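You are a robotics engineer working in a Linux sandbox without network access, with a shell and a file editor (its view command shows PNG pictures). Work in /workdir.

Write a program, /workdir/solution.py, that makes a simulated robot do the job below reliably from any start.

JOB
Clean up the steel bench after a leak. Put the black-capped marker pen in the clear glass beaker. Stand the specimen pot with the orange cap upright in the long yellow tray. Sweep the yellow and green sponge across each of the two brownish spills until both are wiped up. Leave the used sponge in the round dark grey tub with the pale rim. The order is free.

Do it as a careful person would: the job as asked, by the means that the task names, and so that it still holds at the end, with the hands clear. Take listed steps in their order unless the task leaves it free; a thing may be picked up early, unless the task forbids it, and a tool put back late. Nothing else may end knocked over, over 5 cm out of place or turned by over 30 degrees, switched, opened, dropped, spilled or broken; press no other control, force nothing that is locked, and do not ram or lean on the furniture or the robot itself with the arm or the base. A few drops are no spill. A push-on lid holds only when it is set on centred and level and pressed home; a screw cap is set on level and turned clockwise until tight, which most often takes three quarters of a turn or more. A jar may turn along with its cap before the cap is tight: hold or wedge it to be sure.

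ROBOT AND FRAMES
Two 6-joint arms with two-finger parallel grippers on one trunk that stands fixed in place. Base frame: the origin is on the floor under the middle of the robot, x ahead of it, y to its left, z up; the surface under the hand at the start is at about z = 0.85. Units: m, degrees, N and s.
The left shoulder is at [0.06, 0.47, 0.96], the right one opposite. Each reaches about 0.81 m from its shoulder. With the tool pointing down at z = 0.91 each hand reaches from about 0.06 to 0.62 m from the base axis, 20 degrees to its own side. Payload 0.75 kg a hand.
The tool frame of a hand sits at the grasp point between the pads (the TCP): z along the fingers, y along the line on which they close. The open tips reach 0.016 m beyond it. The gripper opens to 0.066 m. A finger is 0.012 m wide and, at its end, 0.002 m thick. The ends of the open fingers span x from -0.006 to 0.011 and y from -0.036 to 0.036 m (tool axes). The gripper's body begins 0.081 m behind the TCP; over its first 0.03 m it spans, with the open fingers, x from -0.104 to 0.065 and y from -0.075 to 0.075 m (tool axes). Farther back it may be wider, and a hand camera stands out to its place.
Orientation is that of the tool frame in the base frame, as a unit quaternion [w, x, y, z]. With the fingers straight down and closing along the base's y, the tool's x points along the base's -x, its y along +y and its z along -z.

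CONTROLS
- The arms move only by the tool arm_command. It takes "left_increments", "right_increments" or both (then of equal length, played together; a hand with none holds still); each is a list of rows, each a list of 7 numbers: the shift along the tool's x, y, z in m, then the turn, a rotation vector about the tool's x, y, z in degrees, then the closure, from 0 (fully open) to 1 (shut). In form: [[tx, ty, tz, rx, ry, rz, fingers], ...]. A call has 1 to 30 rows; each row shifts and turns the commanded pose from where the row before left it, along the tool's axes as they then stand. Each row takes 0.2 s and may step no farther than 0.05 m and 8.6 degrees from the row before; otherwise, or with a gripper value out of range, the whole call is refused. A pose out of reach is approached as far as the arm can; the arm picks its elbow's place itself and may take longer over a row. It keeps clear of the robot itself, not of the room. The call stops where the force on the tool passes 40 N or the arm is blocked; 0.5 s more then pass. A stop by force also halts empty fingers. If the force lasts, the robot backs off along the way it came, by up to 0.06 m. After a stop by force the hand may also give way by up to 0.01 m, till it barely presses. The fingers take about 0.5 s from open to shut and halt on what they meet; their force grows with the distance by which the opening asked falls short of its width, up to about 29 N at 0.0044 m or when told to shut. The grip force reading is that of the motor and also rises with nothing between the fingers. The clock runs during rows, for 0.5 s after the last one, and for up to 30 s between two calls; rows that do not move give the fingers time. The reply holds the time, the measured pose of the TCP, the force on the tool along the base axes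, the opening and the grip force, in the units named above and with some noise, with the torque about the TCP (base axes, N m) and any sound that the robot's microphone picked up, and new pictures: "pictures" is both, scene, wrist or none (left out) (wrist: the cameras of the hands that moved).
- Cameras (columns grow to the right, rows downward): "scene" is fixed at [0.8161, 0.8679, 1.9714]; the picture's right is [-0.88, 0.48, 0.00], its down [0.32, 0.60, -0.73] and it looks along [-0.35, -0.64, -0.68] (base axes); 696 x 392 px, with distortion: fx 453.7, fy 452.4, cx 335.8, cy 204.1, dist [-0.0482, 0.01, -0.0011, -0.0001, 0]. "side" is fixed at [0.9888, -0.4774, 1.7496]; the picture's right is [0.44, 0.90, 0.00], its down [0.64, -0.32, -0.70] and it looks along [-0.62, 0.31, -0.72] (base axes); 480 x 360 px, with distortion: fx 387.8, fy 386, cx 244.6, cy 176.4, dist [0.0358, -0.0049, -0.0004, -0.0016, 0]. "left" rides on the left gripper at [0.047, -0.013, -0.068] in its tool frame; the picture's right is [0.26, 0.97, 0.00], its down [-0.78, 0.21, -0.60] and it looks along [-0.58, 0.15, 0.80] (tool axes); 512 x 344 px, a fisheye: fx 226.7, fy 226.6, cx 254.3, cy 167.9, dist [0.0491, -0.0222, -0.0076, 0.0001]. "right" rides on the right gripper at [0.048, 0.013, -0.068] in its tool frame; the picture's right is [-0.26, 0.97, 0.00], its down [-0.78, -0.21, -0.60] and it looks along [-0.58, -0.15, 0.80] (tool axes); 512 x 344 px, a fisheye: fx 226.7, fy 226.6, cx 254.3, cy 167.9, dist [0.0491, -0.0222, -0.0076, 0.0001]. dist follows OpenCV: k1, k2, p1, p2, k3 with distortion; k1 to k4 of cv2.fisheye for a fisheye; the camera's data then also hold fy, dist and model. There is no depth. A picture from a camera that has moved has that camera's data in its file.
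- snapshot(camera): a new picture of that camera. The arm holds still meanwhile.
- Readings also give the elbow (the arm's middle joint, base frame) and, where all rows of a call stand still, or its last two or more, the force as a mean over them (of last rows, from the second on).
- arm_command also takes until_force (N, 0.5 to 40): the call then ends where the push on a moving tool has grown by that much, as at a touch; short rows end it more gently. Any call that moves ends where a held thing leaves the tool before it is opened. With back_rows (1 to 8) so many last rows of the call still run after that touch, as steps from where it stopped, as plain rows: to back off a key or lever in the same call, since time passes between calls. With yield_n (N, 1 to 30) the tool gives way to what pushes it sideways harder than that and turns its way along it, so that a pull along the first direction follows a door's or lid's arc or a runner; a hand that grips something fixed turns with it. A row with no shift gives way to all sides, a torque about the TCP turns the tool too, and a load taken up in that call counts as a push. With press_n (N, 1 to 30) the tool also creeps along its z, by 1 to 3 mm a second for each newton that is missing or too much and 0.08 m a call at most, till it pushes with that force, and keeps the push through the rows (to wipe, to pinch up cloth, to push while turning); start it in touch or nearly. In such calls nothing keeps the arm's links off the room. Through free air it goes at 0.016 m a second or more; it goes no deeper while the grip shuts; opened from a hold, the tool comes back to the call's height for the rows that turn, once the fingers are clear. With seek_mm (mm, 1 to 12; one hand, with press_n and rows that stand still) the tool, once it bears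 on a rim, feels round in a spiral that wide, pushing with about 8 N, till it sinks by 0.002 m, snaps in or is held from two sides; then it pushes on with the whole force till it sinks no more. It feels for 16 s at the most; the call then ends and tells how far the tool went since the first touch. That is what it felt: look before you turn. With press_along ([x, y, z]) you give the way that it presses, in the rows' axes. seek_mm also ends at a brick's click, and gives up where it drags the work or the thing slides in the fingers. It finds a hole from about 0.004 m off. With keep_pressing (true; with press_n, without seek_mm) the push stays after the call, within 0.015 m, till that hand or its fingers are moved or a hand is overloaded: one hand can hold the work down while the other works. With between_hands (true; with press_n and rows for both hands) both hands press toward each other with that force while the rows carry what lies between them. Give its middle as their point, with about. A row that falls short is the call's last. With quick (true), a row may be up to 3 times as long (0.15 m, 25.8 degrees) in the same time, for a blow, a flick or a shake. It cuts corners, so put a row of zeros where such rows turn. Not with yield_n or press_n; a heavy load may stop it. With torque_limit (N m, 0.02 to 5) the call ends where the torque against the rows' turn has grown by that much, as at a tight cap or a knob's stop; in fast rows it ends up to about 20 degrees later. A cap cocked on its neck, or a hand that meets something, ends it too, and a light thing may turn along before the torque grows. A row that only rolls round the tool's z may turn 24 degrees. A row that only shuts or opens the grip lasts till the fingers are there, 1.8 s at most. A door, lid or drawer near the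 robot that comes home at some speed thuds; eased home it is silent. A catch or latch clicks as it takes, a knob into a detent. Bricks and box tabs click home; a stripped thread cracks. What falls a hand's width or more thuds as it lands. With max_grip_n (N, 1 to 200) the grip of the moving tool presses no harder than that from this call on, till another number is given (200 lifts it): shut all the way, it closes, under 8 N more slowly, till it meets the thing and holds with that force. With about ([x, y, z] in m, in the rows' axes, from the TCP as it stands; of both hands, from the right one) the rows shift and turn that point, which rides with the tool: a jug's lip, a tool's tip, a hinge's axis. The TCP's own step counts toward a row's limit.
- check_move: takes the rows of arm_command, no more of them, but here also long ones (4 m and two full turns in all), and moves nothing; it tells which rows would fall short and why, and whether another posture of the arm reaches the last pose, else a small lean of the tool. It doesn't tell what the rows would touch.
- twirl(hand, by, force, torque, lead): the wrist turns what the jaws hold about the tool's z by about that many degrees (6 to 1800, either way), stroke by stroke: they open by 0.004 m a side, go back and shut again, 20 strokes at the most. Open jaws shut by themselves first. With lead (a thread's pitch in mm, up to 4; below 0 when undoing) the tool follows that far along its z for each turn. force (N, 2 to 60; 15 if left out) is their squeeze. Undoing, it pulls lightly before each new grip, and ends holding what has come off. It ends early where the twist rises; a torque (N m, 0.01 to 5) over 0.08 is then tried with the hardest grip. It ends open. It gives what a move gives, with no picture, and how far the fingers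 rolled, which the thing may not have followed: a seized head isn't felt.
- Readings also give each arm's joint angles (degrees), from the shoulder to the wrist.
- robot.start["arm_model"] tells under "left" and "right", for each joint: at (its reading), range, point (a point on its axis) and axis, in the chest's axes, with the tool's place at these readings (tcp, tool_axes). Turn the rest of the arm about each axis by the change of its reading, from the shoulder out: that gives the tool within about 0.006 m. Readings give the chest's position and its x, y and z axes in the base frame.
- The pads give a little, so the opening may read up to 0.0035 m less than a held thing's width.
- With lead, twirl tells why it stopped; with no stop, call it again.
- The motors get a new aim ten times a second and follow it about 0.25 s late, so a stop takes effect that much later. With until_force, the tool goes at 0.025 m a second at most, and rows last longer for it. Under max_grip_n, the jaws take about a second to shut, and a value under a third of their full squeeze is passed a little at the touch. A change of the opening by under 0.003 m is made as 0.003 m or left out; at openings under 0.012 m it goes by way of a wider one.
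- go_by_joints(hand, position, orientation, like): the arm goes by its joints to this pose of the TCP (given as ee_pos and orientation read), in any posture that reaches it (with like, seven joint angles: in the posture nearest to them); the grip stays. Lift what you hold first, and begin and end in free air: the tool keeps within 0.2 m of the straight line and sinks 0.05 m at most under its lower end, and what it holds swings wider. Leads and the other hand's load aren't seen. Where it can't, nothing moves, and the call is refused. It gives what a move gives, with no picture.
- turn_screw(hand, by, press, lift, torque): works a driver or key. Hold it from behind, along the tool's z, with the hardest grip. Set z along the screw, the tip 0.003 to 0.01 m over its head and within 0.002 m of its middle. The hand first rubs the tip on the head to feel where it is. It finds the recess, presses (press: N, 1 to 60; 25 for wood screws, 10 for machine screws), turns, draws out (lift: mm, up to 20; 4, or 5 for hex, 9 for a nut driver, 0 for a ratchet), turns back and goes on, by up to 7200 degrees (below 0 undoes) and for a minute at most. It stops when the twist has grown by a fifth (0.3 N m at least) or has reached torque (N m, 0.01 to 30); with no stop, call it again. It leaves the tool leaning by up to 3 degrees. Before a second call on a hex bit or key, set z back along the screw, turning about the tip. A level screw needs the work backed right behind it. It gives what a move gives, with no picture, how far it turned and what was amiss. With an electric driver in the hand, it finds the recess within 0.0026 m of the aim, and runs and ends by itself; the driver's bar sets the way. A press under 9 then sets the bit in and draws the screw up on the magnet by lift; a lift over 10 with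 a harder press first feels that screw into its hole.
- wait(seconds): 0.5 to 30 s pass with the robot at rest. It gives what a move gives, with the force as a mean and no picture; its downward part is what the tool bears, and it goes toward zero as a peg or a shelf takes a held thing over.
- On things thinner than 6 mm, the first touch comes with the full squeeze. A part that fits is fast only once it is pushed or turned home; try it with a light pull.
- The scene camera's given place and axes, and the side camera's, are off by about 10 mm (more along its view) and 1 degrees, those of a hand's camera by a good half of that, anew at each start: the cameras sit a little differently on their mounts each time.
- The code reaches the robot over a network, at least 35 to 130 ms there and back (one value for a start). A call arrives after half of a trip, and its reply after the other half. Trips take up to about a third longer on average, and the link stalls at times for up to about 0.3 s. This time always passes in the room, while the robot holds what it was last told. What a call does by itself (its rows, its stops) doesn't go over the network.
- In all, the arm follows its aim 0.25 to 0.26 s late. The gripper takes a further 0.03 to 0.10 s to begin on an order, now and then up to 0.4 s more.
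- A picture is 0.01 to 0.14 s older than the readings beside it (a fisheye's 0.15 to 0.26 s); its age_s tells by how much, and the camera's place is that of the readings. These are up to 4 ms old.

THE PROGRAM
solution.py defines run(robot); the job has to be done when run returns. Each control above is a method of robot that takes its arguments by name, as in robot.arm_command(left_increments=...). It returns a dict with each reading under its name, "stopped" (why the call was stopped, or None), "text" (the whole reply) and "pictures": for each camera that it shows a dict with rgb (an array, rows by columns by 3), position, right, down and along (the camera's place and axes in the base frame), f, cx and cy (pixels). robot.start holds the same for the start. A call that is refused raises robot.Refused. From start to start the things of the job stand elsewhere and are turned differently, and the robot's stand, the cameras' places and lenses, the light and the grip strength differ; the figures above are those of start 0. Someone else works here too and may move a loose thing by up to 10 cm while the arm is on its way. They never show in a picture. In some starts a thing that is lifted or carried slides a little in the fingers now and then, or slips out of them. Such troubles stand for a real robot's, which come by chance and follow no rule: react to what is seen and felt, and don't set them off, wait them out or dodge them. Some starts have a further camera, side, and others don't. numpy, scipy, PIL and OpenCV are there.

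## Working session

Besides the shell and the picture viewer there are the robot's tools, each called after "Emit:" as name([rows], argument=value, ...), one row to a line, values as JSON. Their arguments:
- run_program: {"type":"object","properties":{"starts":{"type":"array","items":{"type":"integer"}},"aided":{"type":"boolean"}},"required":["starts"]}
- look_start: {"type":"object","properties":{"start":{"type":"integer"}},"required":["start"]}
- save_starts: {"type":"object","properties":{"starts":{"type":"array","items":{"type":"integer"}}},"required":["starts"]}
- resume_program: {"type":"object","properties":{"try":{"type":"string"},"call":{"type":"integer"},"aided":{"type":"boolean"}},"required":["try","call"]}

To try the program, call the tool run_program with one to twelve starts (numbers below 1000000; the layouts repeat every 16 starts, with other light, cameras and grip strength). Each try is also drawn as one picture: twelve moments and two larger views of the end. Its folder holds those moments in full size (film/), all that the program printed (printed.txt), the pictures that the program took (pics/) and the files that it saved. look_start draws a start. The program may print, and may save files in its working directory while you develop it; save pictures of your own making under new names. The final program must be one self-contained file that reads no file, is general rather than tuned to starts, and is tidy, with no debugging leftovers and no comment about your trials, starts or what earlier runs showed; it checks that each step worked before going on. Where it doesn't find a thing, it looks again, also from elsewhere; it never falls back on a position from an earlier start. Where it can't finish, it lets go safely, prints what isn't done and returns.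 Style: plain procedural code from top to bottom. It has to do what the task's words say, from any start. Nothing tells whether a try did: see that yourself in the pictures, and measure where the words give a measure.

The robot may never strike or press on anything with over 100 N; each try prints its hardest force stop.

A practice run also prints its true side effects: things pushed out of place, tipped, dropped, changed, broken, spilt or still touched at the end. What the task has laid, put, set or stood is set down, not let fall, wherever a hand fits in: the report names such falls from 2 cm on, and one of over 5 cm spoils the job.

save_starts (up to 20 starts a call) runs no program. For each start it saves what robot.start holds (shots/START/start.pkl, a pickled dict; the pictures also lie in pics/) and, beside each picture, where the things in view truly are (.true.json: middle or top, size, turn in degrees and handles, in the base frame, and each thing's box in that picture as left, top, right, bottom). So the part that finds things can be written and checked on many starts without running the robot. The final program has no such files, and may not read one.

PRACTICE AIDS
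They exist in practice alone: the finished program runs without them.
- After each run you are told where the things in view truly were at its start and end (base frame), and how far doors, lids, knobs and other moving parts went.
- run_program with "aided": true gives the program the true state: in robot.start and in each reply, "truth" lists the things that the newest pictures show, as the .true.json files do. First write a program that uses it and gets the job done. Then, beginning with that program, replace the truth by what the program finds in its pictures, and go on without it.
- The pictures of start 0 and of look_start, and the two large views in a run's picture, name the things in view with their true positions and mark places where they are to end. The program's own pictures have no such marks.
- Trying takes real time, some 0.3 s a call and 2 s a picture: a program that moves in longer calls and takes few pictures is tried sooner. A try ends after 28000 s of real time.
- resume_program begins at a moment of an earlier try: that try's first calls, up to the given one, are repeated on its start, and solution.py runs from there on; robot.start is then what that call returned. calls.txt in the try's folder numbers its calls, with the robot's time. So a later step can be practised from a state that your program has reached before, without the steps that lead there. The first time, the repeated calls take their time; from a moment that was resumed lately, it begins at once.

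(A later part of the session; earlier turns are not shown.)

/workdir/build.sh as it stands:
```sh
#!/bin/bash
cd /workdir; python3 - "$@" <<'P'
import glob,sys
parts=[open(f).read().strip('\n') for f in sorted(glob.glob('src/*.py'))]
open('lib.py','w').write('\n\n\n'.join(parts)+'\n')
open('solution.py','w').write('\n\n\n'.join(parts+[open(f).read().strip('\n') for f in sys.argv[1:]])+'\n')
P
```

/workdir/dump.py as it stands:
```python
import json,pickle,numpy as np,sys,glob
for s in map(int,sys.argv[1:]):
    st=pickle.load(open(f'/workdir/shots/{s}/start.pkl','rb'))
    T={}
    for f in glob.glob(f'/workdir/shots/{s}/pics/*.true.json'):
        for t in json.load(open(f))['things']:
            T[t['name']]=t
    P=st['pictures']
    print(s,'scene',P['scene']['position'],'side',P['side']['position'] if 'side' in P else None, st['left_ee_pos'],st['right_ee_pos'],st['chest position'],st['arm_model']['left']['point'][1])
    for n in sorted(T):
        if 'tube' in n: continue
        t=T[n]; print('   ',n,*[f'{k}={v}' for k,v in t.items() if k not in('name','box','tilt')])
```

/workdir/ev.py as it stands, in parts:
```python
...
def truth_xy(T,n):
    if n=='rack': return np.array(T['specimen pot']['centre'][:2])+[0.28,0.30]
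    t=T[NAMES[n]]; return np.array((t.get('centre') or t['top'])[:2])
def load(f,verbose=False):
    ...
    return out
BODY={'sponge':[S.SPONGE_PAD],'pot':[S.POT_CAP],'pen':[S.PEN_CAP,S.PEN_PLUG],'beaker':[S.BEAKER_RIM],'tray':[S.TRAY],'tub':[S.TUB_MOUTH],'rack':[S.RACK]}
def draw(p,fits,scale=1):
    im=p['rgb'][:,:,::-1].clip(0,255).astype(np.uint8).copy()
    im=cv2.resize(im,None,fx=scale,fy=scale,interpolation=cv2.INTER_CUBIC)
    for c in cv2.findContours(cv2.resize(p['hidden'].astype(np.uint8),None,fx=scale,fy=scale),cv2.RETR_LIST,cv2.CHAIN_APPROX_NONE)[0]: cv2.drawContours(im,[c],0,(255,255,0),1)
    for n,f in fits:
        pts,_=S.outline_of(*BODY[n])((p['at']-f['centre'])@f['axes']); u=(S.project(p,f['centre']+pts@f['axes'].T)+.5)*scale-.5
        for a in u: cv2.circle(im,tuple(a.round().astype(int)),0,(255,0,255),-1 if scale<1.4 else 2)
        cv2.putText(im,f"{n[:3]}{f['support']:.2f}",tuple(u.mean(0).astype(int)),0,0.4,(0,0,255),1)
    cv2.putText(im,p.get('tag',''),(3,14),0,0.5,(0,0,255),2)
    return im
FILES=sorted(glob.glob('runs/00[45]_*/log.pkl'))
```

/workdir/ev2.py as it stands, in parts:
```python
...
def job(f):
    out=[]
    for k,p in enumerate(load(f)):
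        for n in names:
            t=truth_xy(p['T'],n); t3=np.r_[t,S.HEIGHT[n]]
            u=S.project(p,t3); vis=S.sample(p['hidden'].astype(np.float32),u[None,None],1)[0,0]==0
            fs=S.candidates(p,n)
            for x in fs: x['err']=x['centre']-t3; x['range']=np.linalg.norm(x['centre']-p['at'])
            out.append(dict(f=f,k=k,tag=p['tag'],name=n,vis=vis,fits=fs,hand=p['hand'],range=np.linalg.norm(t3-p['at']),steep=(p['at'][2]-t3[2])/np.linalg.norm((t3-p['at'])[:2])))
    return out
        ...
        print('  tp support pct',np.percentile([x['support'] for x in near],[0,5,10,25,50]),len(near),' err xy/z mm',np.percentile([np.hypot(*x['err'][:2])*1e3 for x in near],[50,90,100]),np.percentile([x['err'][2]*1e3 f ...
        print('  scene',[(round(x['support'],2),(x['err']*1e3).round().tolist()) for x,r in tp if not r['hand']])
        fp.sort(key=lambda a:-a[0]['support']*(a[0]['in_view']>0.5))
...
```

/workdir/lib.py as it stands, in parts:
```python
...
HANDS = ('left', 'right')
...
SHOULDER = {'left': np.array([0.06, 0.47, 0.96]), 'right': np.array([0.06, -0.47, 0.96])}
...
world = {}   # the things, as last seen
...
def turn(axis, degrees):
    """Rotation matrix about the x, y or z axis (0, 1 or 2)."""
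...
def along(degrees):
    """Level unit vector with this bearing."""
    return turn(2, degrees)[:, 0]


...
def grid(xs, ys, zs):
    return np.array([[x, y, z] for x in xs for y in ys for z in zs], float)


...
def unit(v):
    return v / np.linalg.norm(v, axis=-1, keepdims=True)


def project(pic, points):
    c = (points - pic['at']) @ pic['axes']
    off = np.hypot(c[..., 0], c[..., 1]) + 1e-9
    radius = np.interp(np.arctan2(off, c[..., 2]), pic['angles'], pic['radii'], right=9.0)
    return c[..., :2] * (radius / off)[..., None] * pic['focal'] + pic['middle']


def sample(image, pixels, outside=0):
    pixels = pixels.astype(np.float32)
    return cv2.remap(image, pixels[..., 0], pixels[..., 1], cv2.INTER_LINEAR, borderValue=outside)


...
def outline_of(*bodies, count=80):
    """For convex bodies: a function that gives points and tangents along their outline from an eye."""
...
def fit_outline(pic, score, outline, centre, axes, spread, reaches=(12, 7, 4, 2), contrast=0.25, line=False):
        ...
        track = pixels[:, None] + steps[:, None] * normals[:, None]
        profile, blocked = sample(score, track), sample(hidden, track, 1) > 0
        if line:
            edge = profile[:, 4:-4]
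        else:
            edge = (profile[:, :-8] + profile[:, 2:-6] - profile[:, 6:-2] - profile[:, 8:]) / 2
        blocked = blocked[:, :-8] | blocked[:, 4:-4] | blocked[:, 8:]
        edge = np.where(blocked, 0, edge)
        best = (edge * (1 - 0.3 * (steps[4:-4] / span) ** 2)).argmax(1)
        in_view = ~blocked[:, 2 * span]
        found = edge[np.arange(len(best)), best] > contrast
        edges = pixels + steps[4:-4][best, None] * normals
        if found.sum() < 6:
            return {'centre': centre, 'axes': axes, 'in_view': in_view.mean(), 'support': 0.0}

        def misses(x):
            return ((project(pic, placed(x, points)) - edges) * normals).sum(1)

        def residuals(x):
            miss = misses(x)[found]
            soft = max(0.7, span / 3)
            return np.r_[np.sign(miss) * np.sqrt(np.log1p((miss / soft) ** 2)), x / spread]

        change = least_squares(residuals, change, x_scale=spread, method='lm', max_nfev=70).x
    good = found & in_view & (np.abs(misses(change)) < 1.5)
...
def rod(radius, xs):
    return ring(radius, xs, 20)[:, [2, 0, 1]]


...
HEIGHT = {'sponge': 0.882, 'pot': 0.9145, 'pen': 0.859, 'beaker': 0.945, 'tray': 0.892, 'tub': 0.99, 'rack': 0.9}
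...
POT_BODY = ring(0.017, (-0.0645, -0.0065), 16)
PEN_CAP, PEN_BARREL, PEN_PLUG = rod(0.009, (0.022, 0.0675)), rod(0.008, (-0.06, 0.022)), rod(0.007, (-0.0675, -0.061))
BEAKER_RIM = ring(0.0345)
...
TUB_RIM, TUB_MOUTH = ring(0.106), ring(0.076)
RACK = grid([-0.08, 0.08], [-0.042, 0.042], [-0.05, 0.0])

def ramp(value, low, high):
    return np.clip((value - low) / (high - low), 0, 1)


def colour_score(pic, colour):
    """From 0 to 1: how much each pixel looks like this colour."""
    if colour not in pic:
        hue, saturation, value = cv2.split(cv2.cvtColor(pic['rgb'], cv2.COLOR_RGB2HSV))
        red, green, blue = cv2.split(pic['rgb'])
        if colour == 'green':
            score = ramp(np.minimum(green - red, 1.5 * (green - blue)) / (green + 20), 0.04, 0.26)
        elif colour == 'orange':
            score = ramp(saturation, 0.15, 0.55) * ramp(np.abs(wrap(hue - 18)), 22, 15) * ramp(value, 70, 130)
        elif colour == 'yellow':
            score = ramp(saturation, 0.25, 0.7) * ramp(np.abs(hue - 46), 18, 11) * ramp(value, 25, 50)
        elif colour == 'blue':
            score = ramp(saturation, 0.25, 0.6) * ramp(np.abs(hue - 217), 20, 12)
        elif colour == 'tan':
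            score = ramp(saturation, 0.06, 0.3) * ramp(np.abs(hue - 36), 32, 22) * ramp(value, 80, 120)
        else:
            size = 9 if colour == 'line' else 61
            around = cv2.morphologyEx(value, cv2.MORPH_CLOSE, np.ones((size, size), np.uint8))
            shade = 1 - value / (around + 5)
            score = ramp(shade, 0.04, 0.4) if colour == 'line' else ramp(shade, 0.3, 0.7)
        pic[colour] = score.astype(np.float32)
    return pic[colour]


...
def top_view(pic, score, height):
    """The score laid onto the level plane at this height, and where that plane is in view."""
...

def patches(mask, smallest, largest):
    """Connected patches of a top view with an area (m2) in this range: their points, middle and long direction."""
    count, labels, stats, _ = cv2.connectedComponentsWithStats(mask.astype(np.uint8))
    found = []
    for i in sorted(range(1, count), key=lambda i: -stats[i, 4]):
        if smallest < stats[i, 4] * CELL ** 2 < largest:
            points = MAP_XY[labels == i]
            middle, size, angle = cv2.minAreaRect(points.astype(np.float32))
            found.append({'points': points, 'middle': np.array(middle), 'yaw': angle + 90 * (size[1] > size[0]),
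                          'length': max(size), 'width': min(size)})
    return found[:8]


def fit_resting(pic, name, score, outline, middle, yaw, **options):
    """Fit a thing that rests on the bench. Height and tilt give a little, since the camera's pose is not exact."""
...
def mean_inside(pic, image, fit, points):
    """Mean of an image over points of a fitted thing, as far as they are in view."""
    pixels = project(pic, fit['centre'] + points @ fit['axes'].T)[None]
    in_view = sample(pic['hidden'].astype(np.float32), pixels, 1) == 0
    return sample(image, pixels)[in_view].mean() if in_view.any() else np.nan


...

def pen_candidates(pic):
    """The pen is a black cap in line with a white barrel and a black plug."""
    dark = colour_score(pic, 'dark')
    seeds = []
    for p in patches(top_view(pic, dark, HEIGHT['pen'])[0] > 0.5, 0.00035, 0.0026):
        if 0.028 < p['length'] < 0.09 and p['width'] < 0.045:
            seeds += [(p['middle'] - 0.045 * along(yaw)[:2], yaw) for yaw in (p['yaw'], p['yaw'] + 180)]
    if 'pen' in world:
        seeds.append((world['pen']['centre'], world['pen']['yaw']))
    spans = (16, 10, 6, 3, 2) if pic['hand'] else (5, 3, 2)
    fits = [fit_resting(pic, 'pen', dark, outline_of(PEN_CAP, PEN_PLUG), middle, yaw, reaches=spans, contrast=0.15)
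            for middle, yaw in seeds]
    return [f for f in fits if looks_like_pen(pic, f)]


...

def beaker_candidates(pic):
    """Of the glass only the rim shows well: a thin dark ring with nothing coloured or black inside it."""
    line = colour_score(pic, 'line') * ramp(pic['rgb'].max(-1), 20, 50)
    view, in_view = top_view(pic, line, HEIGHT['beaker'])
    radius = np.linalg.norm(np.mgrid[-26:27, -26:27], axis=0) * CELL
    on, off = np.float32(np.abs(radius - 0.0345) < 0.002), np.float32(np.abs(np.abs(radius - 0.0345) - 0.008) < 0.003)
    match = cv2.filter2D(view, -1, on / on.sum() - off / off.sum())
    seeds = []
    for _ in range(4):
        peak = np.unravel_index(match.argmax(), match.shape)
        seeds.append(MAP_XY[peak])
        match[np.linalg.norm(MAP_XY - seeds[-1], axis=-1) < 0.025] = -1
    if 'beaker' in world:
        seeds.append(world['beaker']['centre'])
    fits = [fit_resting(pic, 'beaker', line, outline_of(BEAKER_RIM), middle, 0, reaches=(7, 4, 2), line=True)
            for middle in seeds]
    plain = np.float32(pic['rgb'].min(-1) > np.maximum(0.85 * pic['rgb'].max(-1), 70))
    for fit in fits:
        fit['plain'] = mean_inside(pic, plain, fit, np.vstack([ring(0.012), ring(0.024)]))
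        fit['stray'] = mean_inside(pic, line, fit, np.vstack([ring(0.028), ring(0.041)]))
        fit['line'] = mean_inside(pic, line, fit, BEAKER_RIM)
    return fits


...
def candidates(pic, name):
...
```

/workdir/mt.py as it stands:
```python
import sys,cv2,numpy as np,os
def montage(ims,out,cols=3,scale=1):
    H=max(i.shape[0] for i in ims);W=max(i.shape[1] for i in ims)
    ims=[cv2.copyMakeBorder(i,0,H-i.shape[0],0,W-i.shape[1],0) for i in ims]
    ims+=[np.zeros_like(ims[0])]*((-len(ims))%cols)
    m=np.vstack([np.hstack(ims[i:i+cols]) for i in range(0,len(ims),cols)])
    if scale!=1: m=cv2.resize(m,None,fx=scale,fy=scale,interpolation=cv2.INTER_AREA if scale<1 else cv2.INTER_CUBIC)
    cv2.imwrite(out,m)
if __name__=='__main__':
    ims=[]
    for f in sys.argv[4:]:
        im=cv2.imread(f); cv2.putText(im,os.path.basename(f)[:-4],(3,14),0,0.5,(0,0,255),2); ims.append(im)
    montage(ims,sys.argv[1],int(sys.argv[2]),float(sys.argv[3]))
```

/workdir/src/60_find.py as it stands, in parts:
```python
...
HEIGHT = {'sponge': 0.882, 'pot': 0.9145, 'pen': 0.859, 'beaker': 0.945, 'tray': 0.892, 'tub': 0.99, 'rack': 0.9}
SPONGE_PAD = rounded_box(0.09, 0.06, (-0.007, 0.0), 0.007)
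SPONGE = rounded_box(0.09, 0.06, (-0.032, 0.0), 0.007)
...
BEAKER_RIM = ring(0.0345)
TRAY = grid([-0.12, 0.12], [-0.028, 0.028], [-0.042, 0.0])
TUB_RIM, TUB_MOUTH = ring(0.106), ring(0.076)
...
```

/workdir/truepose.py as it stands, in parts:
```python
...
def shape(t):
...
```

View /workdir/v/a.png

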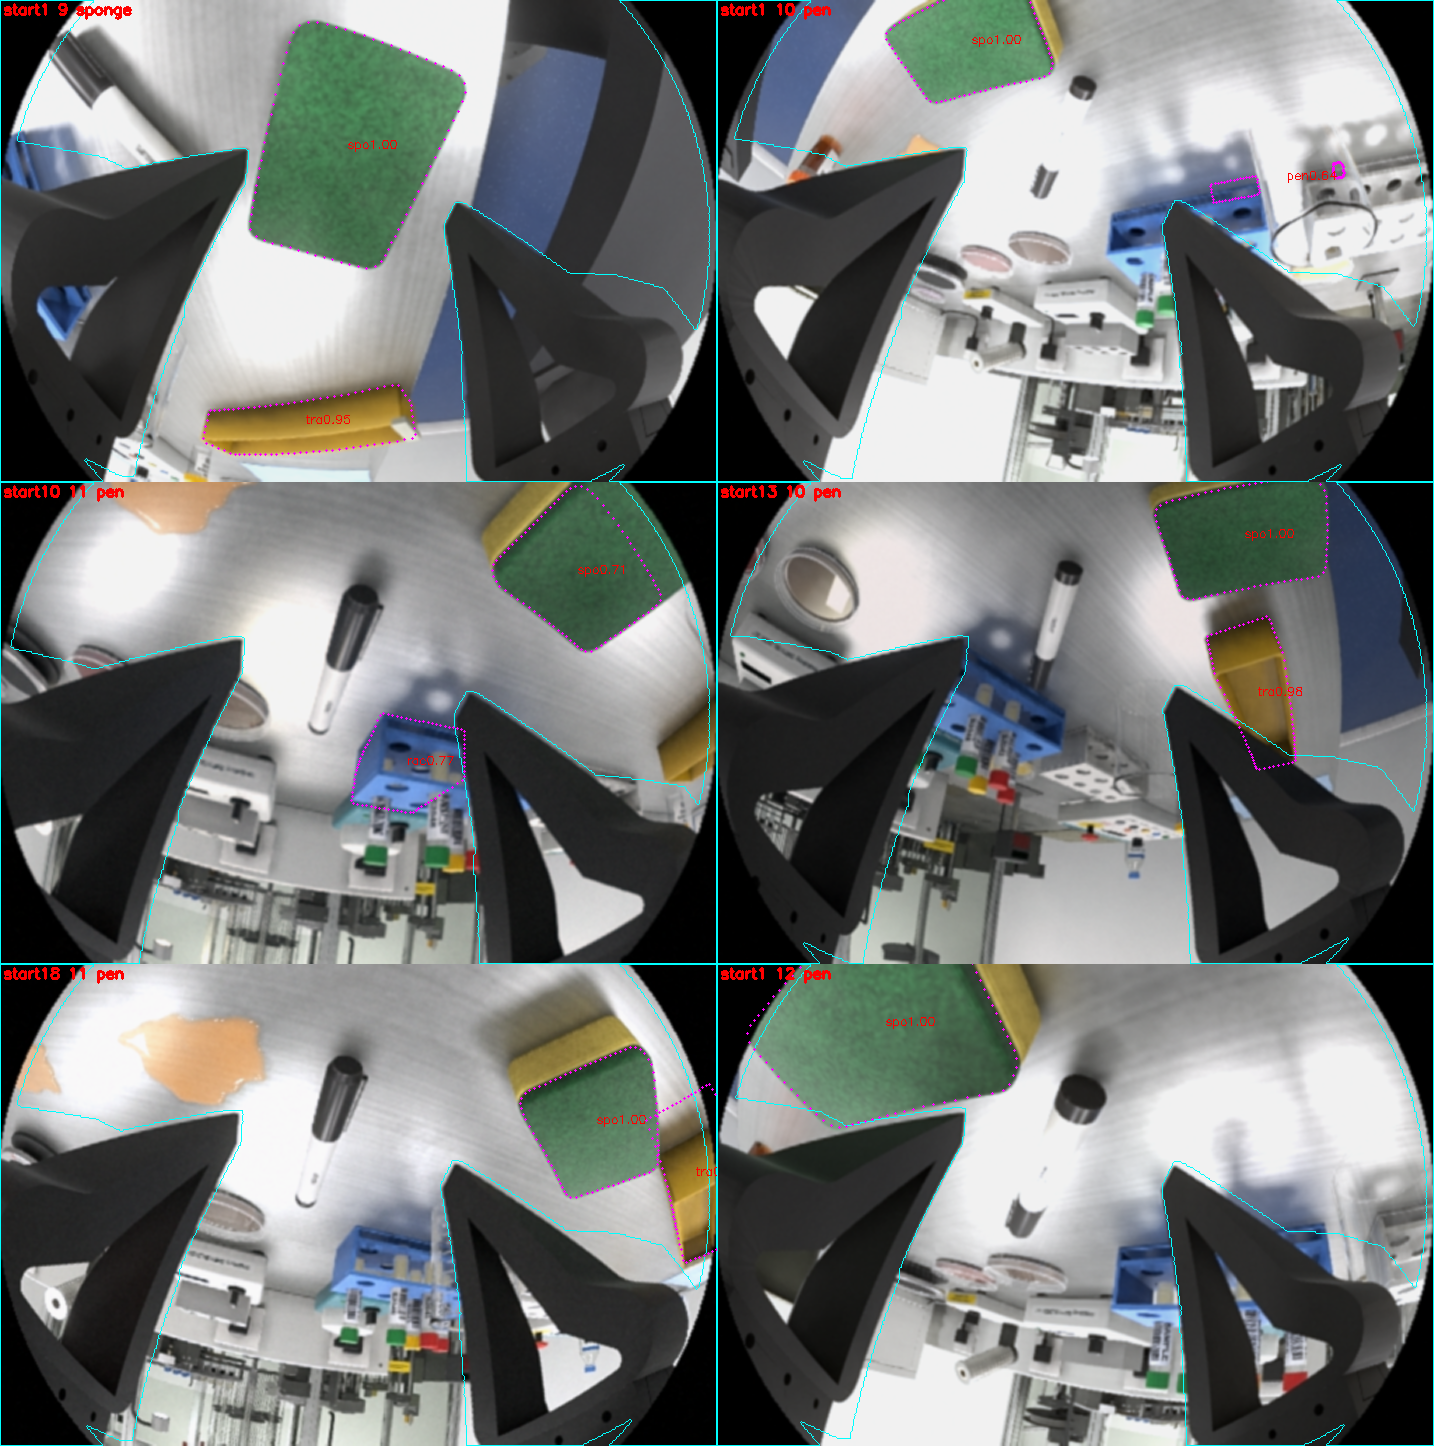

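```bash
cd /workdir; cat > t2.py <<'P'
from ev import *
ims=[];ims2=[]
for f in FILES:
    P=load(f); c=[];c2=[]
    for p in P:
        if not p['hand']: continue
        t=p['T']['marker pen']; ctr=np.array(t['centre']); ax=S.turn(2,t['yaw'])
        g=np.stack(np.meshgrid(np.arange(-.1,.1,.0004),np.arange(-.03,.03,.0004)),-1)
        pts=ctr+g[...,:1]*ax[:,0]-g[...,1:]*ax[:,1]
        u=S.project(p,pts); hid=S.sample(p['hidden'].astype(np.float32),u,1)[40:110,60:440].mean()
        d=p['at']-ctr; r=np.linalg.norm(d)
        if hid<0.02: c.append((r*(1+3*abs(d@ax[:,0])/r),S.sample(p['rgb'],u)[:,:,::-1].astype(np.uint8).copy(),p['tag']))
        ctr=np.r_[truth_xy(p['T'],'rack'),0.9]
        g=np.stack(np.meshgrid(np.arange(-.12,.12,.001),np.arange(-.12,.12,.001)),-1)
        pts=ctr+np.dstack([-g[...,1],-g[...,0],0*g[...,0]])
        u=S.project(p,pts); hid=S.sample(p['hidden'].astype(np.float32),u,1)[70:170,40:200].mean()
        d=p['at']-ctr
        if hid<0.1: c2.append((np.hypot(*d[:2])/d[2],S.sample(p['rgb'],u)[:,:,::-1].astype(np.uint8).copy(),p['tag']))
    c.sort(key=lambda a:a[0]); c2.sort(key=lambda a:a[0])
    im=c[0][1]
    for x in range(0,500,25): cv2.line(im,(x,140),(x,150),(0,0,255),1)
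    ims.append(im); ims2.append(c2[0][1])
a=np.vstack([np.hstack(ims[:2]),np.hstack(ims[2:4]),np.hstack(ims[4:])]); b=np.hstack(ims2[:4])
cv2.imwrite('v/a.png',np.vstack([a,np.pad(b,((0,0),(0,a.shape[1]-b.shape[1]),(0,0)))]))
P
python3 t2.py; for s in 0 1 2 3 4 5 6 7 8 9 10 11 12 13 14 15; do python3 dump.py $s | grep -E "pot cap" | head -1; done; python3 - <<'P'
import json
for t in json.load(open('/workdir/shots/5/pics/000_scene.true.json')): print(str(t)[:260])
P
```

```text
    pot cap centre=[0.305, -0.13, 0.915] size=[0.042, 0.042, 0.013] yaw=90.0 foot_top_z=[0.908, 0.921]
    pot cap centre=[0.355, -0.08, 0.915] size=[0.042, 0.042, 0.013] yaw=90.0 foot_top_z=[0.908, 0.921]
    pot cap centre=[0.355, -0.08, 0.915] size=[0.042, 0.042, 0.013] yaw=90.0 foot_top_z=[0.908, 0.921]
    pot cap centre=[0.405, -0.13, 0.915] size=[0.042, 0.042, 0.013] yaw=90.0 foot_top_z=[0.908, 0.921]
    pot cap centre=[0.255, -0.08, 0.915] size=[0.042, 0.042, 0.013] yaw=90.0 foot_top_z=[0.908, 0.921]
    pot cap centre=[0.62, 0.58, 0.915] size=[0.042, 0.042, 0.013] yaw=-85.0 foot_top_z=[0.908, 0.921]
    pot cap centre=[0.57, 0.63, 0.915] size=[0.042, 0.042, 0.013] yaw=-85.0 foot_top_z=[0.908, 0.921]
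    pot cap centre=[0.52, 0.63, 0.915] size=[0.042, 0.042, 0.013] yaw=-85.0 foot_top_z=[0.908, 0.921]
    pot cap centre=[0.305, -0.03, 0.915] size=[0.042, 0.042, 0.013] yaw=90.0 foot_top_z=[0.908, 0.921]
    pot cap centre=[0.355, 0.02, 0.915] size=[0.042, 0.042, 0.013] yaw=90.0 foot_top_z=[0.908, 0.921]
    pot cap centre=[0.255, -0.08, 0.915] size=[0.042, 0.042, 0.013] yaw=90.0 foot_top_z=[0.908, 0.921]
time_s
things
```

View /workdir/v/a.png

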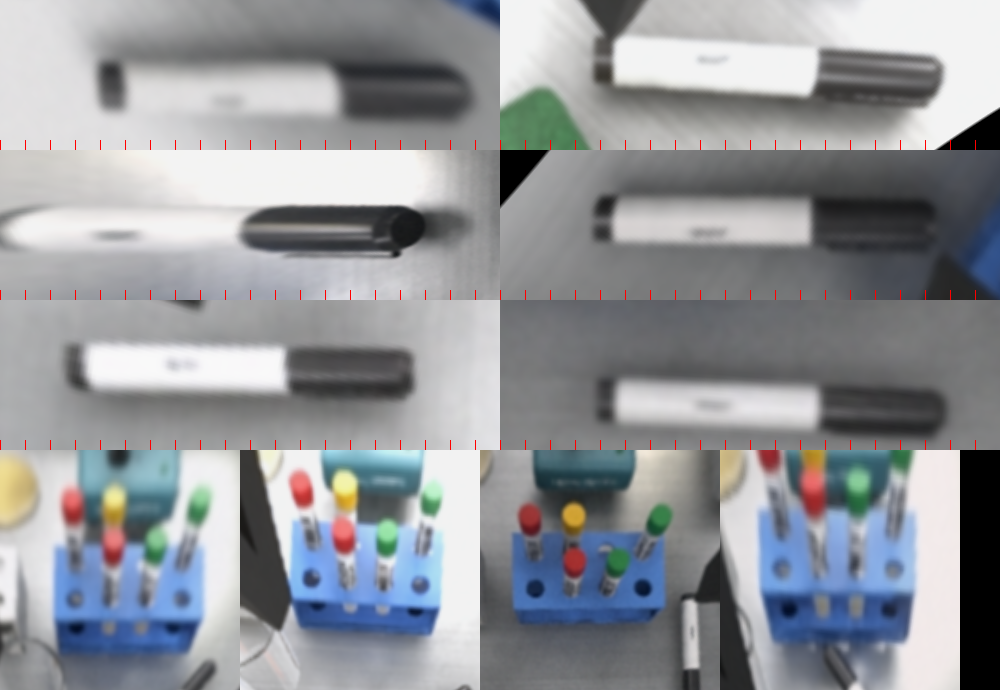

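```bash
cd /workdir; python3 - <<'P'
import re
s=open('src/50_camera.py').read()
old=s[s.index("        best = (edge * (1 - 0.3"):s.index("        if found.sum() < 6:")]
new='''        best = (edge * (1 - 0.3 * (steps[4:-4] / span) ** 2)).argmax(1)
        in_view = ~blocked[:, 2 * span]
        found = edge[np.arange(len(best)), best] > contrast
        if not line:
            colours = sample(pic['rgb'], track)
            slope = np.linalg.norm(colours[:, 2:-6] - colours[:, 6:-2], axis=-1)
            best = (slope * (np.abs(np.arange(slope.shape[1]) - best[:, None]) <= 2)).argmax(1)
        edges = pixels + steps[4:-4][best, None] * normals
'''
s=s.replace(old,new); open('src/50_camera.py','w').write(s)

s=open('src/60_find.py').read()
s=s.replace("PEN_CAP, PEN_BARREL, PEN_PLUG = rod(0.009, (0.022, 0.0675)), rod(0.008, (-0.06, 0.022)), rod(0.007, (-0.0675, -0.061))",
"PEN = rod(0.009, (-0.0675, 0.0675))")
s=s.replace("RACK = grid([-0.08, 0.08], [-0.042, 0.042], [-0.05, 0.0])","RACK = grid([-0.074, 0.074], [-0.037, 0.037], [-0.05, 0.0])")
s=s.replace("""            score = ramp(shade, 0.04, 0.4) if colour == 'line' else ramp(shade, 0.3, 0.7)
""","""            score = ramp(shade, 0.04, 0.4) if colour == 'line' else ramp(shade, 0.2, 0.65) * ramp(saturation * value, 40, 20)
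""")
old=s[s.index("def pen_candidates"):s.index("def beaker_candidates")]
new='''def pen_outline(eye):
    """Points and tangents round the pen's black cap and black plug, where the white barrel doesn't hide them."""
    facing = unit(eye * [0, 1, 1])
    length, side = np.array([1.0, 0, 0]), np.cross([1.0, 0, 0], facing)
    points, tangents = [], []
    for inner, outer, radius, count in ((0.02, 0.0675, 0.009, 14), (-0.0605, -0.0675, 0.008, 2)):
        way = np.sign(outer)
        beyond = way * (eye[0] - outer) > 0
        for s in (-1, 1):
            points += [x * length + s * radius * side for x in np.linspace(inner, outer, count + 2)[1:-1]]
            tangents += [s * length] * count
        for x, r, flip, sense in ((inner, 0.009, 1, way), (outer, 0.008, -1 if beyond else 1, -way)):
            for a in np.linspace(-1.1, 1.1, 7):
                points.append(x * length + r * (flip * np.cos(a) * facing + np.sin(a) * side))
                tangents.append(sense * (np.cos(a) * side - flip * np.sin(a) * facing))
    return np.array(points), -np.array(tangents)


def looks_like_pen(pic, fit):
    light = pic['rgb'].min(-1)
    cap, barrel = (mean_inside(pic, light, fit, grid(np.linspace(a, b, 8), [-0.005, 0.0, 0.005], [0.004]))
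                   for a, b in ((0.03, 0.06), (-0.05, 0.005)))
    return barrel > 110 and cap < 0.65 * barrel


def pen_candidates(pic):
    """The pen is a black cap in line with a white barrel and a black plug."""
    dark = colour_score(pic, 'dark')
    view = cv2.morphologyEx(top_view(pic, dark, HEIGHT['pen'])[0], cv2.MORPH_CLOSE, np.ones((3, 3), np.uint8))
    seeds = [(world['pen']['centre'], world['pen']['yaw'])] if 'pen' in world else []
    for level in (0.45, 0.8):
        for p in patches(view > level, 0.00035, 0.0026):
            if 0.03 < p['length'] < 0.1 and p['width'] < 0.045:
                seeds += [(p['middle'] - 0.044 * along(yaw)[:2], yaw) for yaw in (p['yaw'], p['yaw'] + 180)]
    spans = (16, 10, 6, 3, 2) if pic['hand'] else (5, 3, 2)
    fits = [fit_resting(pic, 'pen', dark, pen_outline, middle, yaw, reaches=spans, contrast=0.15) for middle, yaw in seeds]
    return [f for f in fits if looks_like_pen(pic, f)]


'''
s=s.replace(old,new)
s=s.replace("""    return found[:8]
""","""    return [p for p in found if in_work_area(p['middle'])][:8]
""")
s=s.replace('''def patches(mask''','''def in_work_area(point):
    """Within the arms' reach, and in front of the row of equipment in which the tube rack stands."""
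    back = world['rack']['centre'][0] - 0.02 if 'rack' in world else 0.74
    return point[0] < back and min(np.linalg.norm(point[:2] - SHOULDER[h][:2]) for h in HANDS) < 0.78


def patches(mask''')
open('src/60_find.py','w').write(s)
s=open('ev.py').read()
s=s.replace("'pen':[S.PEN_CAP,S.PEN_PLUG],","")
s=s.replace("pts,_=S.outline_of(*BODY[n])(","pts,_=(S.pen_outline if n=='pen' else S.outline_of(*BODY[n]))(")
open('ev.py','w').write(s)
s=open('ev2.py').read()
s=s.replace("            fs=S.candidates(p,n)","""            S.world.clear()
            if n!='rack': S.world['rack']={'centre':np.r_[truth_xy(p['T'],'rack'),0.9],'yaw':90}
            fs=S.candidates(p,n)""").replace("(round(x['support'],2)","(round(float(x['support']),2)")
open('ev2.py','w').write(s)
P
./build.sh; python3 - <<'P'
import sys; sys.path.insert(0,'/workdir')
import lib as S, numpy as np
# orientation check of the outlines: cross(tangent, view) should have the same sense as for convex bodies
for eye in ([0,0,0.2],[0.2,0.02,0.1],[-0.2,0.1,0.1]):
    eye=np.array(eye,float)
    for o,c in((S.outline_of(S.rod(0.009,(0.02,0.0675))),None),(S.pen_outline,1)):
        p,t=o(eye); ctr=np.where(p[:,:1]>0,[0.044,0,0],[-0.064,0,0])
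        print(''.join('+' if v>0 else '-' for v in (np.cross(p-ctr,t)*(p-eye)).sum(1)))
P
```

```text
++++++++++++++++++++++++++++++++++++++++++++++++++++++++++++++++++++++++++++++++
++++++++++++++++++++++++++++++++++++++++++++++--+++--+++++++
++++++++++++++++++++++++++++++++++++++++++++++++++++++++++++++++++++++++++++++++
++++++++++++++++++++++++++++++++++++++++++++++-------+++++++
++++++++++++++++++++++++++++++++++++++++++++++++++++++++++++++++++++++++++++++++
++++++++++++++++++++++++++++-+++++-+++++++++++++++++++++++++
```

```bash
cd /workdir; time python3 ev2.py sponge pot tray pen rack
```

```text
== sponge tp 96 miss 1 ['start10 11 pen']
  tp support pct [0.528 0.999 1.    1.    1.   ] 60  err xy/z mm [ 9.439 18.377 24.502] [-3.145  4.334 11.066 21.517 36.886]
  scene [(0.74, [9.0, -10.0, 1.0]), (1.0, [-1.0, -16.0, 2.0]), (0.99, [-20.0, 5.0, 3.0]), (1.0, [11.0, -30.0, 2.0]), (1.0, [20.0, 6.0, 1.0]), (1.0, [13.0, -16.0, 1.0])]
  fp start6 18 survey sup 1.00 view 0.60 range 0.56 [0.31  0.043 0.832] {}
  fp start10 11 pen sup 0.70 view 0.99 range 0.17 [0.346 0.151 0.856] {}
== pot tp 63 miss 3 ['start1 24 pot', 'start1 25 pot', 'start18 24 pot']
  tp support pct [0.812 0.963 0.983 0.988 1.   ] 42  err xy/z mm [ 5.936 14.732 24.121] [-12.656  -5.266   0.517   5.412  10.701]
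  scene [(0.99, [6.0, -15.0, -0.0]), (1.0, [-24.0, 8.0, -0.0]), (0.97, [7.0, -23.0, 1.0]), (1.0, [21.0, 7.0, -0.0]), (0.99, [13.0, -12.0, 0.0])]
  fp start4 12 beaker sup 0.91 view 0.80 range 0.43 [ 0.505 -0.094  0.934] {}
  fp start1 21 survey sup 0.90 view 0.62 range 0.36 [ 0.422 -0.054  0.919] {}
  fp start1 1 survey sup 0.88 view 1.00 range 0.41 [ 0.531 -0.05   0.958] {}
  fp start4 1 survey sup 0.85 view 0.68 range 0.33 [0.413 0.002 0.956] {}
  fp start18 1 survey sup 0.85 view 1.00 range 0.41 [ 0.538 -0.044  0.955] {}
  fp start18 21 survey sup 0.84 view 0.55 range 0.36 [ 0.42  -0.061  0.918] {}
== tray tp 74 miss 2 ['start18 14 beaker', 'start6 13 beaker']
  tp support pct [0.526 0.836 0.882 0.926 0.969] 50  err xy/z mm [12.63  24.662 46.48 ] [-34.088 -23.201 -13.223  -1.986   0.463]
  scene [(0.74, [6.0, -9.0, -1.0]), (0.9, [-3.0, -15.0, -2.0]), (0.86, [-27.0, 13.0, -3.0]), (0.51, [12.0, -29.0, -2.0]), (0.78, [18.0, -3.0, -3.0]), (0.88, [8.0, -17.0, -2.0])]
  fp start6 22 pot sup 0.97 view 1.00 range 0.72 [0.268 0.558 0.881] {}
  fp start10 8 sponge sup 0.43 view 0.53 range 0.36 [0.403 0.419 0.892] {}
== pen tp 78 miss 11 ['start1 8 sponge', 'start1 9 sponge', 'start10 18 pot', 'start13 5 survey', 'start13 8 sponge', 'start13 9 sponge', 'start13 10 pen', 'start13 16 tray', 'start6 8 sponge', 'start6 9 sponge', 'start6 16 pot']
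  tp support pct [0.283 0.507 0.683 0.883 0.95 ] 56  err xy/z mm [ 7.729 20.659 61.526] [-19.765  -8.322   1.066  11.016  32.653]
  scene [(1.0, [8.0, -8.0, 0.0]), (0.93, [0.0, -15.0, 0.0]), (0.75, [-18.0, 2.0, 1.0]), (1.0, [19.0, 5.0, -1.0])]
  fp start10 5 survey sup 1.00 view 0.70 range 0.36 [0.375 0.06  0.859] {}
  fp start18 5 survey sup 0.98 view 0.70 range 0.35 [0.402 0.089 0.87 ] {}
  fp start1 7 sponge sup 0.95 view 0.70 range 0.30 [0.55  0.076 0.852] {}
  fp start6 20 survey sup 0.92 view 0.65 range 0.52 [ 0.424 -0.597  0.877] {}
  fp start6 20 survey sup 0.90 view 0.67 range 0.53 [ 0.424 -0.601  0.873] {}
  fp start1 5 survey sup 0.88 view 0.87 range 0.40 [0.547 0.08  0.856] {}
== rack tp 42 miss 3 ['start4 12 beaker', 'start4 14 beaker', 'start13 15 beaker']
  tp support pct [0.589 0.665 0.69  0.734 0.767] 16  err xy/z mm [13.373 20.937 26.855] [-8.277 -3.13   8.705 14.451 20.002]
  scene [(0.74, [0.0, -11.0, 0.0]), (0.79, [-19.0, 3.0, 2.0]), (0.82, [6.0, -30.0, -0.0]), (0.79, [6.0, -14.0, 0.0])]
  fp start13 18 pot sup 0.80 view 0.62 range 0.56 [0.743 0.314 0.854] {}
  fp start10 11 pen sup 0.71 view 0.82 range 0.32 [0.594 0.146 0.892] {}
  fp start10 16 tray sup 0.70 view 1.00 range 0.47 [0.644 0.215 0.86 ] {}
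  fp start18 10 pen sup 0.66 view 1.00 range 0.45 [0.705 0.19  0.885] {}
  fp start10 10 pen sup 0.65 view 1.00 range 0.40 [0.621 0.156 0.869] {}
  fp start4 24 pot sup 0.63 view 0.54 range 0.52 [0.786 0.13  0.873] {}
real	1m13.345s
user	2m3.655s
sys	0m3.308s
```

```bash
cd /workdir; cat > t1.py <<'P'
from ev import *
R=pickle.load(open('v/ev2.pkl','rb'))
want=[a.split(':') for a in sys.argv[2:]]; names=sys.argv[1].split(',')
ims=[]
cache={}
for s,k in want:
    k=int(k); f=[x for x in FILES if x.split('/')[1].endswith('start'+s)][0]
    if f not in cache: cache[f]=load(f)
    p=cache[f][k]
    fits=[(r['name'],x) for r in R if r['f']==f and r['k']==k for x in r['fits'] if x['support']>0.5 and r['name'] in names]
    ims.append(draw(p,fits,1))
montage(ims,'v/a.png',3,1)
P
python3 t1.py pen,pot 10:5 18:5 1:7 6:20 1:5 13:10 1:24 1:25 1:1
```

```text
(no output)
```

View /workdir/v/a.png

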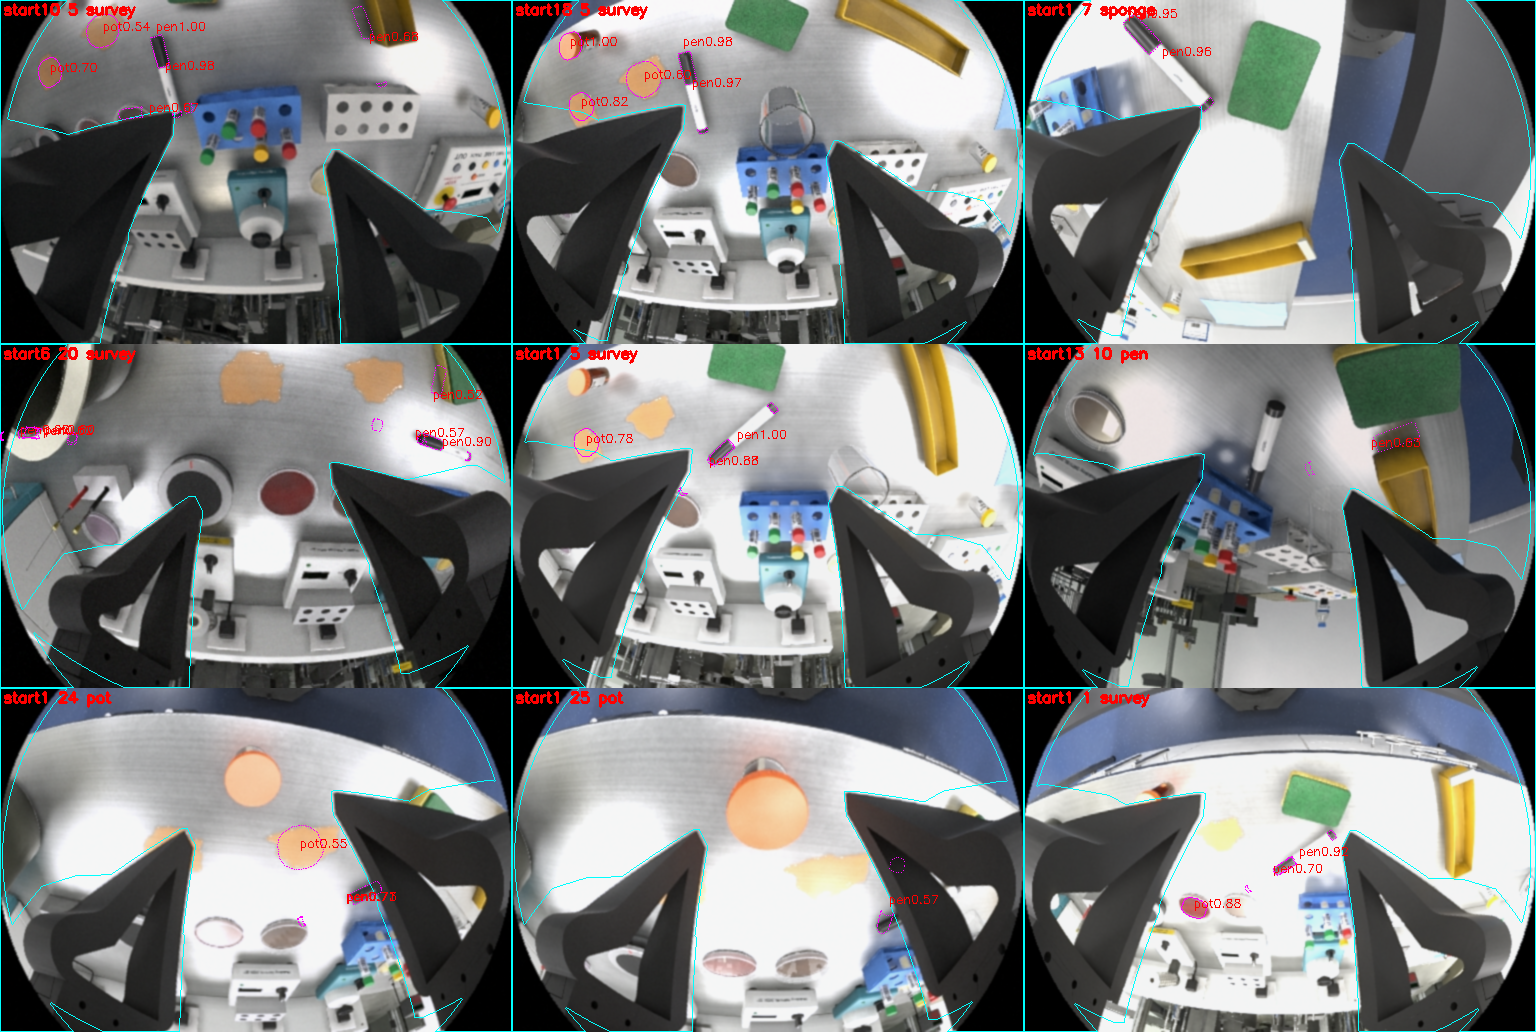

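```bash
cd /workdir; cat > t3.py <<'P'
from ev import *
R=pickle.load(open('v/ev2.pkl','rb'))
from scipy.optimize import least_squares
def edges(p,score,body,f):
    pts,tan=S.outline_of(body,count=160)((p['at']-f['centre'])@f['axes'])
    W=lambda q:f['centre']+q@f['axes'].T
    u=S.project(p,W(pts)); a=S.project(p,W(pts+1e-4*tan))-u; n=S.unit(a[:,::-1]*[1,-1]); st=np.arange(-6,6.1,.25)
    tr=u[:,None]+st[:,None]*n[:,None]; c=S.sample(p['rgb'],tr); g=np.linalg.norm(c[:,4:]-c[:,:-4],axis=-1); b=g.argmax(1)
    ok=(S.sample(p['hidden'].astype(np.float32),tr,1).max(1)==0)&(g.max(1)>12)
    return pts[ok],(u+st[2:-2][b,None]*n)[ok],n[ok]
for name,body,col in(('sponge',S.SPONGE_PAD,'green'),('tray',S.TRAY,'yellow')):
  for f in FILES:
    P=load(f); out=[]
    for r in R:
        if r['f']==f and r['name']==name and r['hand'] and r['range']<(0.2 if name=='sponge' else 0.36) and r['steep']>0.9:
            for x in r['fits']:
                if x['support']>0.85 and x['in_view']>0.85:
                    p=P[r['k']]; pts,e,n=edges(p,None,body,x)
                    def res(v):
                        q=pts*[1+v[6],1+v[7],1+v[8]]; q[:,1]*=1+v[9]*(pts[:,2]<-0.02)
                        A=S.Rotation.from_rotvec(v[3:6]).as_matrix()@x['axes']; c=x['centre']+v[:3]
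                        return np.r_[((S.project(p,c+q@A.T)-e)*n).sum(1),(c[2]-S.HEIGHT[name])*3000,v[8]*1,v[9]*1]
                    v=least_squares(res,np.zeros(10),loss='soft_l1',f_scale=.5).x
                    out.append((r['k'],round(r['range'],2),(np.ptp(body,axis=0)*(1+v[6:9])*1e3).round(1).tolist(),round(v[9],2)))
    print(name,f[9:16],*[str(o).replace('np.float64','') for o in out[:3]])
P
python3 t3.py
```

```text
sponge start4/ (8, (0.16), [96.4, 65.6, 9.0], (0.0)) (9, (0.13), [97.1, 66.0, 7.8], (0.0))
sponge start1/ (8, (0.16), [94.8, 65.0, 2.6], (0.0)) (9, (0.12), [95.2, 65.0, 3.9], (0.0))
sponge start10 (8, (0.15), [94.9, 64.6, 7.4], (0.0)) (9, (0.12), [94.8, 64.5, 7.8], (0.0))
sponge start13 (8, (0.16), [95.9, 65.0, 7.1], (0.0)) (9, (0.12), [95.9, 65.0, 6.9], (0.0))
sponge start18 (8, (0.15), [95.5, 65.2, 4.8], (0.0)) (9, (0.12), [95.8, 65.2, 3.9], (0.0))
sponge start6/ (8, (0.15), [94.8, 64.4, 8.6], (0.0)) (9, (0.12), [94.5, 64.3, 6.5], (0.0))
tray start4/ (4, (0.34), [230.2, 48.2, 32.8], (-0.14)) (5, (0.34), [214.7, 45.5, 45.8], (0.08)) (13, (0.31), [239.5, 51.8, 30.6], (0.11))
tray start1/ (3, (0.35), [210.4, 47.6, 48.6], (0.04))
tray start10
tray start13 (3, (0.34), [224.6, 60.8, 28.1], (-0.1)) (4, (0.32), [227.0, 50.7, 42.0], (0.0)) (20, (0.36), [226.1, 60.1, 28.0], (-0.12))
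tray start18 (2, (0.36), [214.7, 52.9, 27.2], (-0.09)) (3, (0.34), [225.1, 54.0, 31.5], (0.04)) (20, (0.35), [225.4, 57.3, 32.8], (-0.09))
tray start6/
```

```bash
cd /workdir; sed -i 's/TRAY = grid(\[-0.12, 0.12\], \[-0.028, 0.028\], \[-0.042, 0.0\])/TRAY = grid([-0.1195, 0.1195], [-0.0275, 0.0275], [-0.03, 0.0])/; s/rounded_box(0.09, 0.06/rounded_box(0.095, 0.065/; s/'"'tray': 0.892"'/'"'tray': 0.88"'/' src/60_find.py; ./build.sh; python3 ev2.py tray sponge | cut -c1-200; python3 t1.py tray 4:15 4:16 1:16 10:16 13:16 18:16
```

```text
== tray tp 75 miss 3 ['start4 8 sponge', 'start18 14 beaker', 'start6 13 beaker']
  tp support pct [0.595 0.755 0.838 0.883 0.925] 49  err xy/z mm [ 9.488 23.545 34.661] [-8.47  -2.719  8.125 18.897 30.913]
  scene [(0.94, [3.0, -7.0, -2.0]), (0.9, [-1.0, -16.0, 0.0]), (0.61, [-29.0, 19.0, 1.0]), (0.71, [8.0, -31.0, -1.0]), (0.95, [18.0, -4.0, -0.0]), (0.94, [7.0, -15.0, 1.0])]
  fp start4 9 sponge sup 0.49 view 0.54 range 0.19 [0.448 0.239 0.891] {}
  fp start10 10 pen sup 0.38 view 0.79 range 0.46 [0.388 0.46  0.903] {}
  fp start10 8 sponge sup 0.26 view 0.71 range 0.38 [0.387 0.443 0.873] {}
  fp start10 9 sponge sup 0.43 view 0.26 range 0.34 [0.385 0.417 0.889] {}
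== sponge tp 95 miss 1 ['start10 11 pen']
  tp support pct [0.55 1.   1.   1.   1.  ] 60  err xy/z mm [ 5.713 16.296 28.301] [-22.515  -9.588  -0.75    3.993  19.662]
  scene [(0.78, [6.0, -10.0, -0.0]), (1.0, [-1.0, -17.0, -0.0]), (1.0, [-24.0, 9.0, -1.0]), (1.0, [7.0, -27.0, -3.0]), (1.0, [20.0, 3.0, -2.0]), (1.0, [9.0, -14.0, -1.0])]
  fp start10 11 pen sup 0.70 view 0.96 range 0.18 [0.347 0.156 0.851] {}
```

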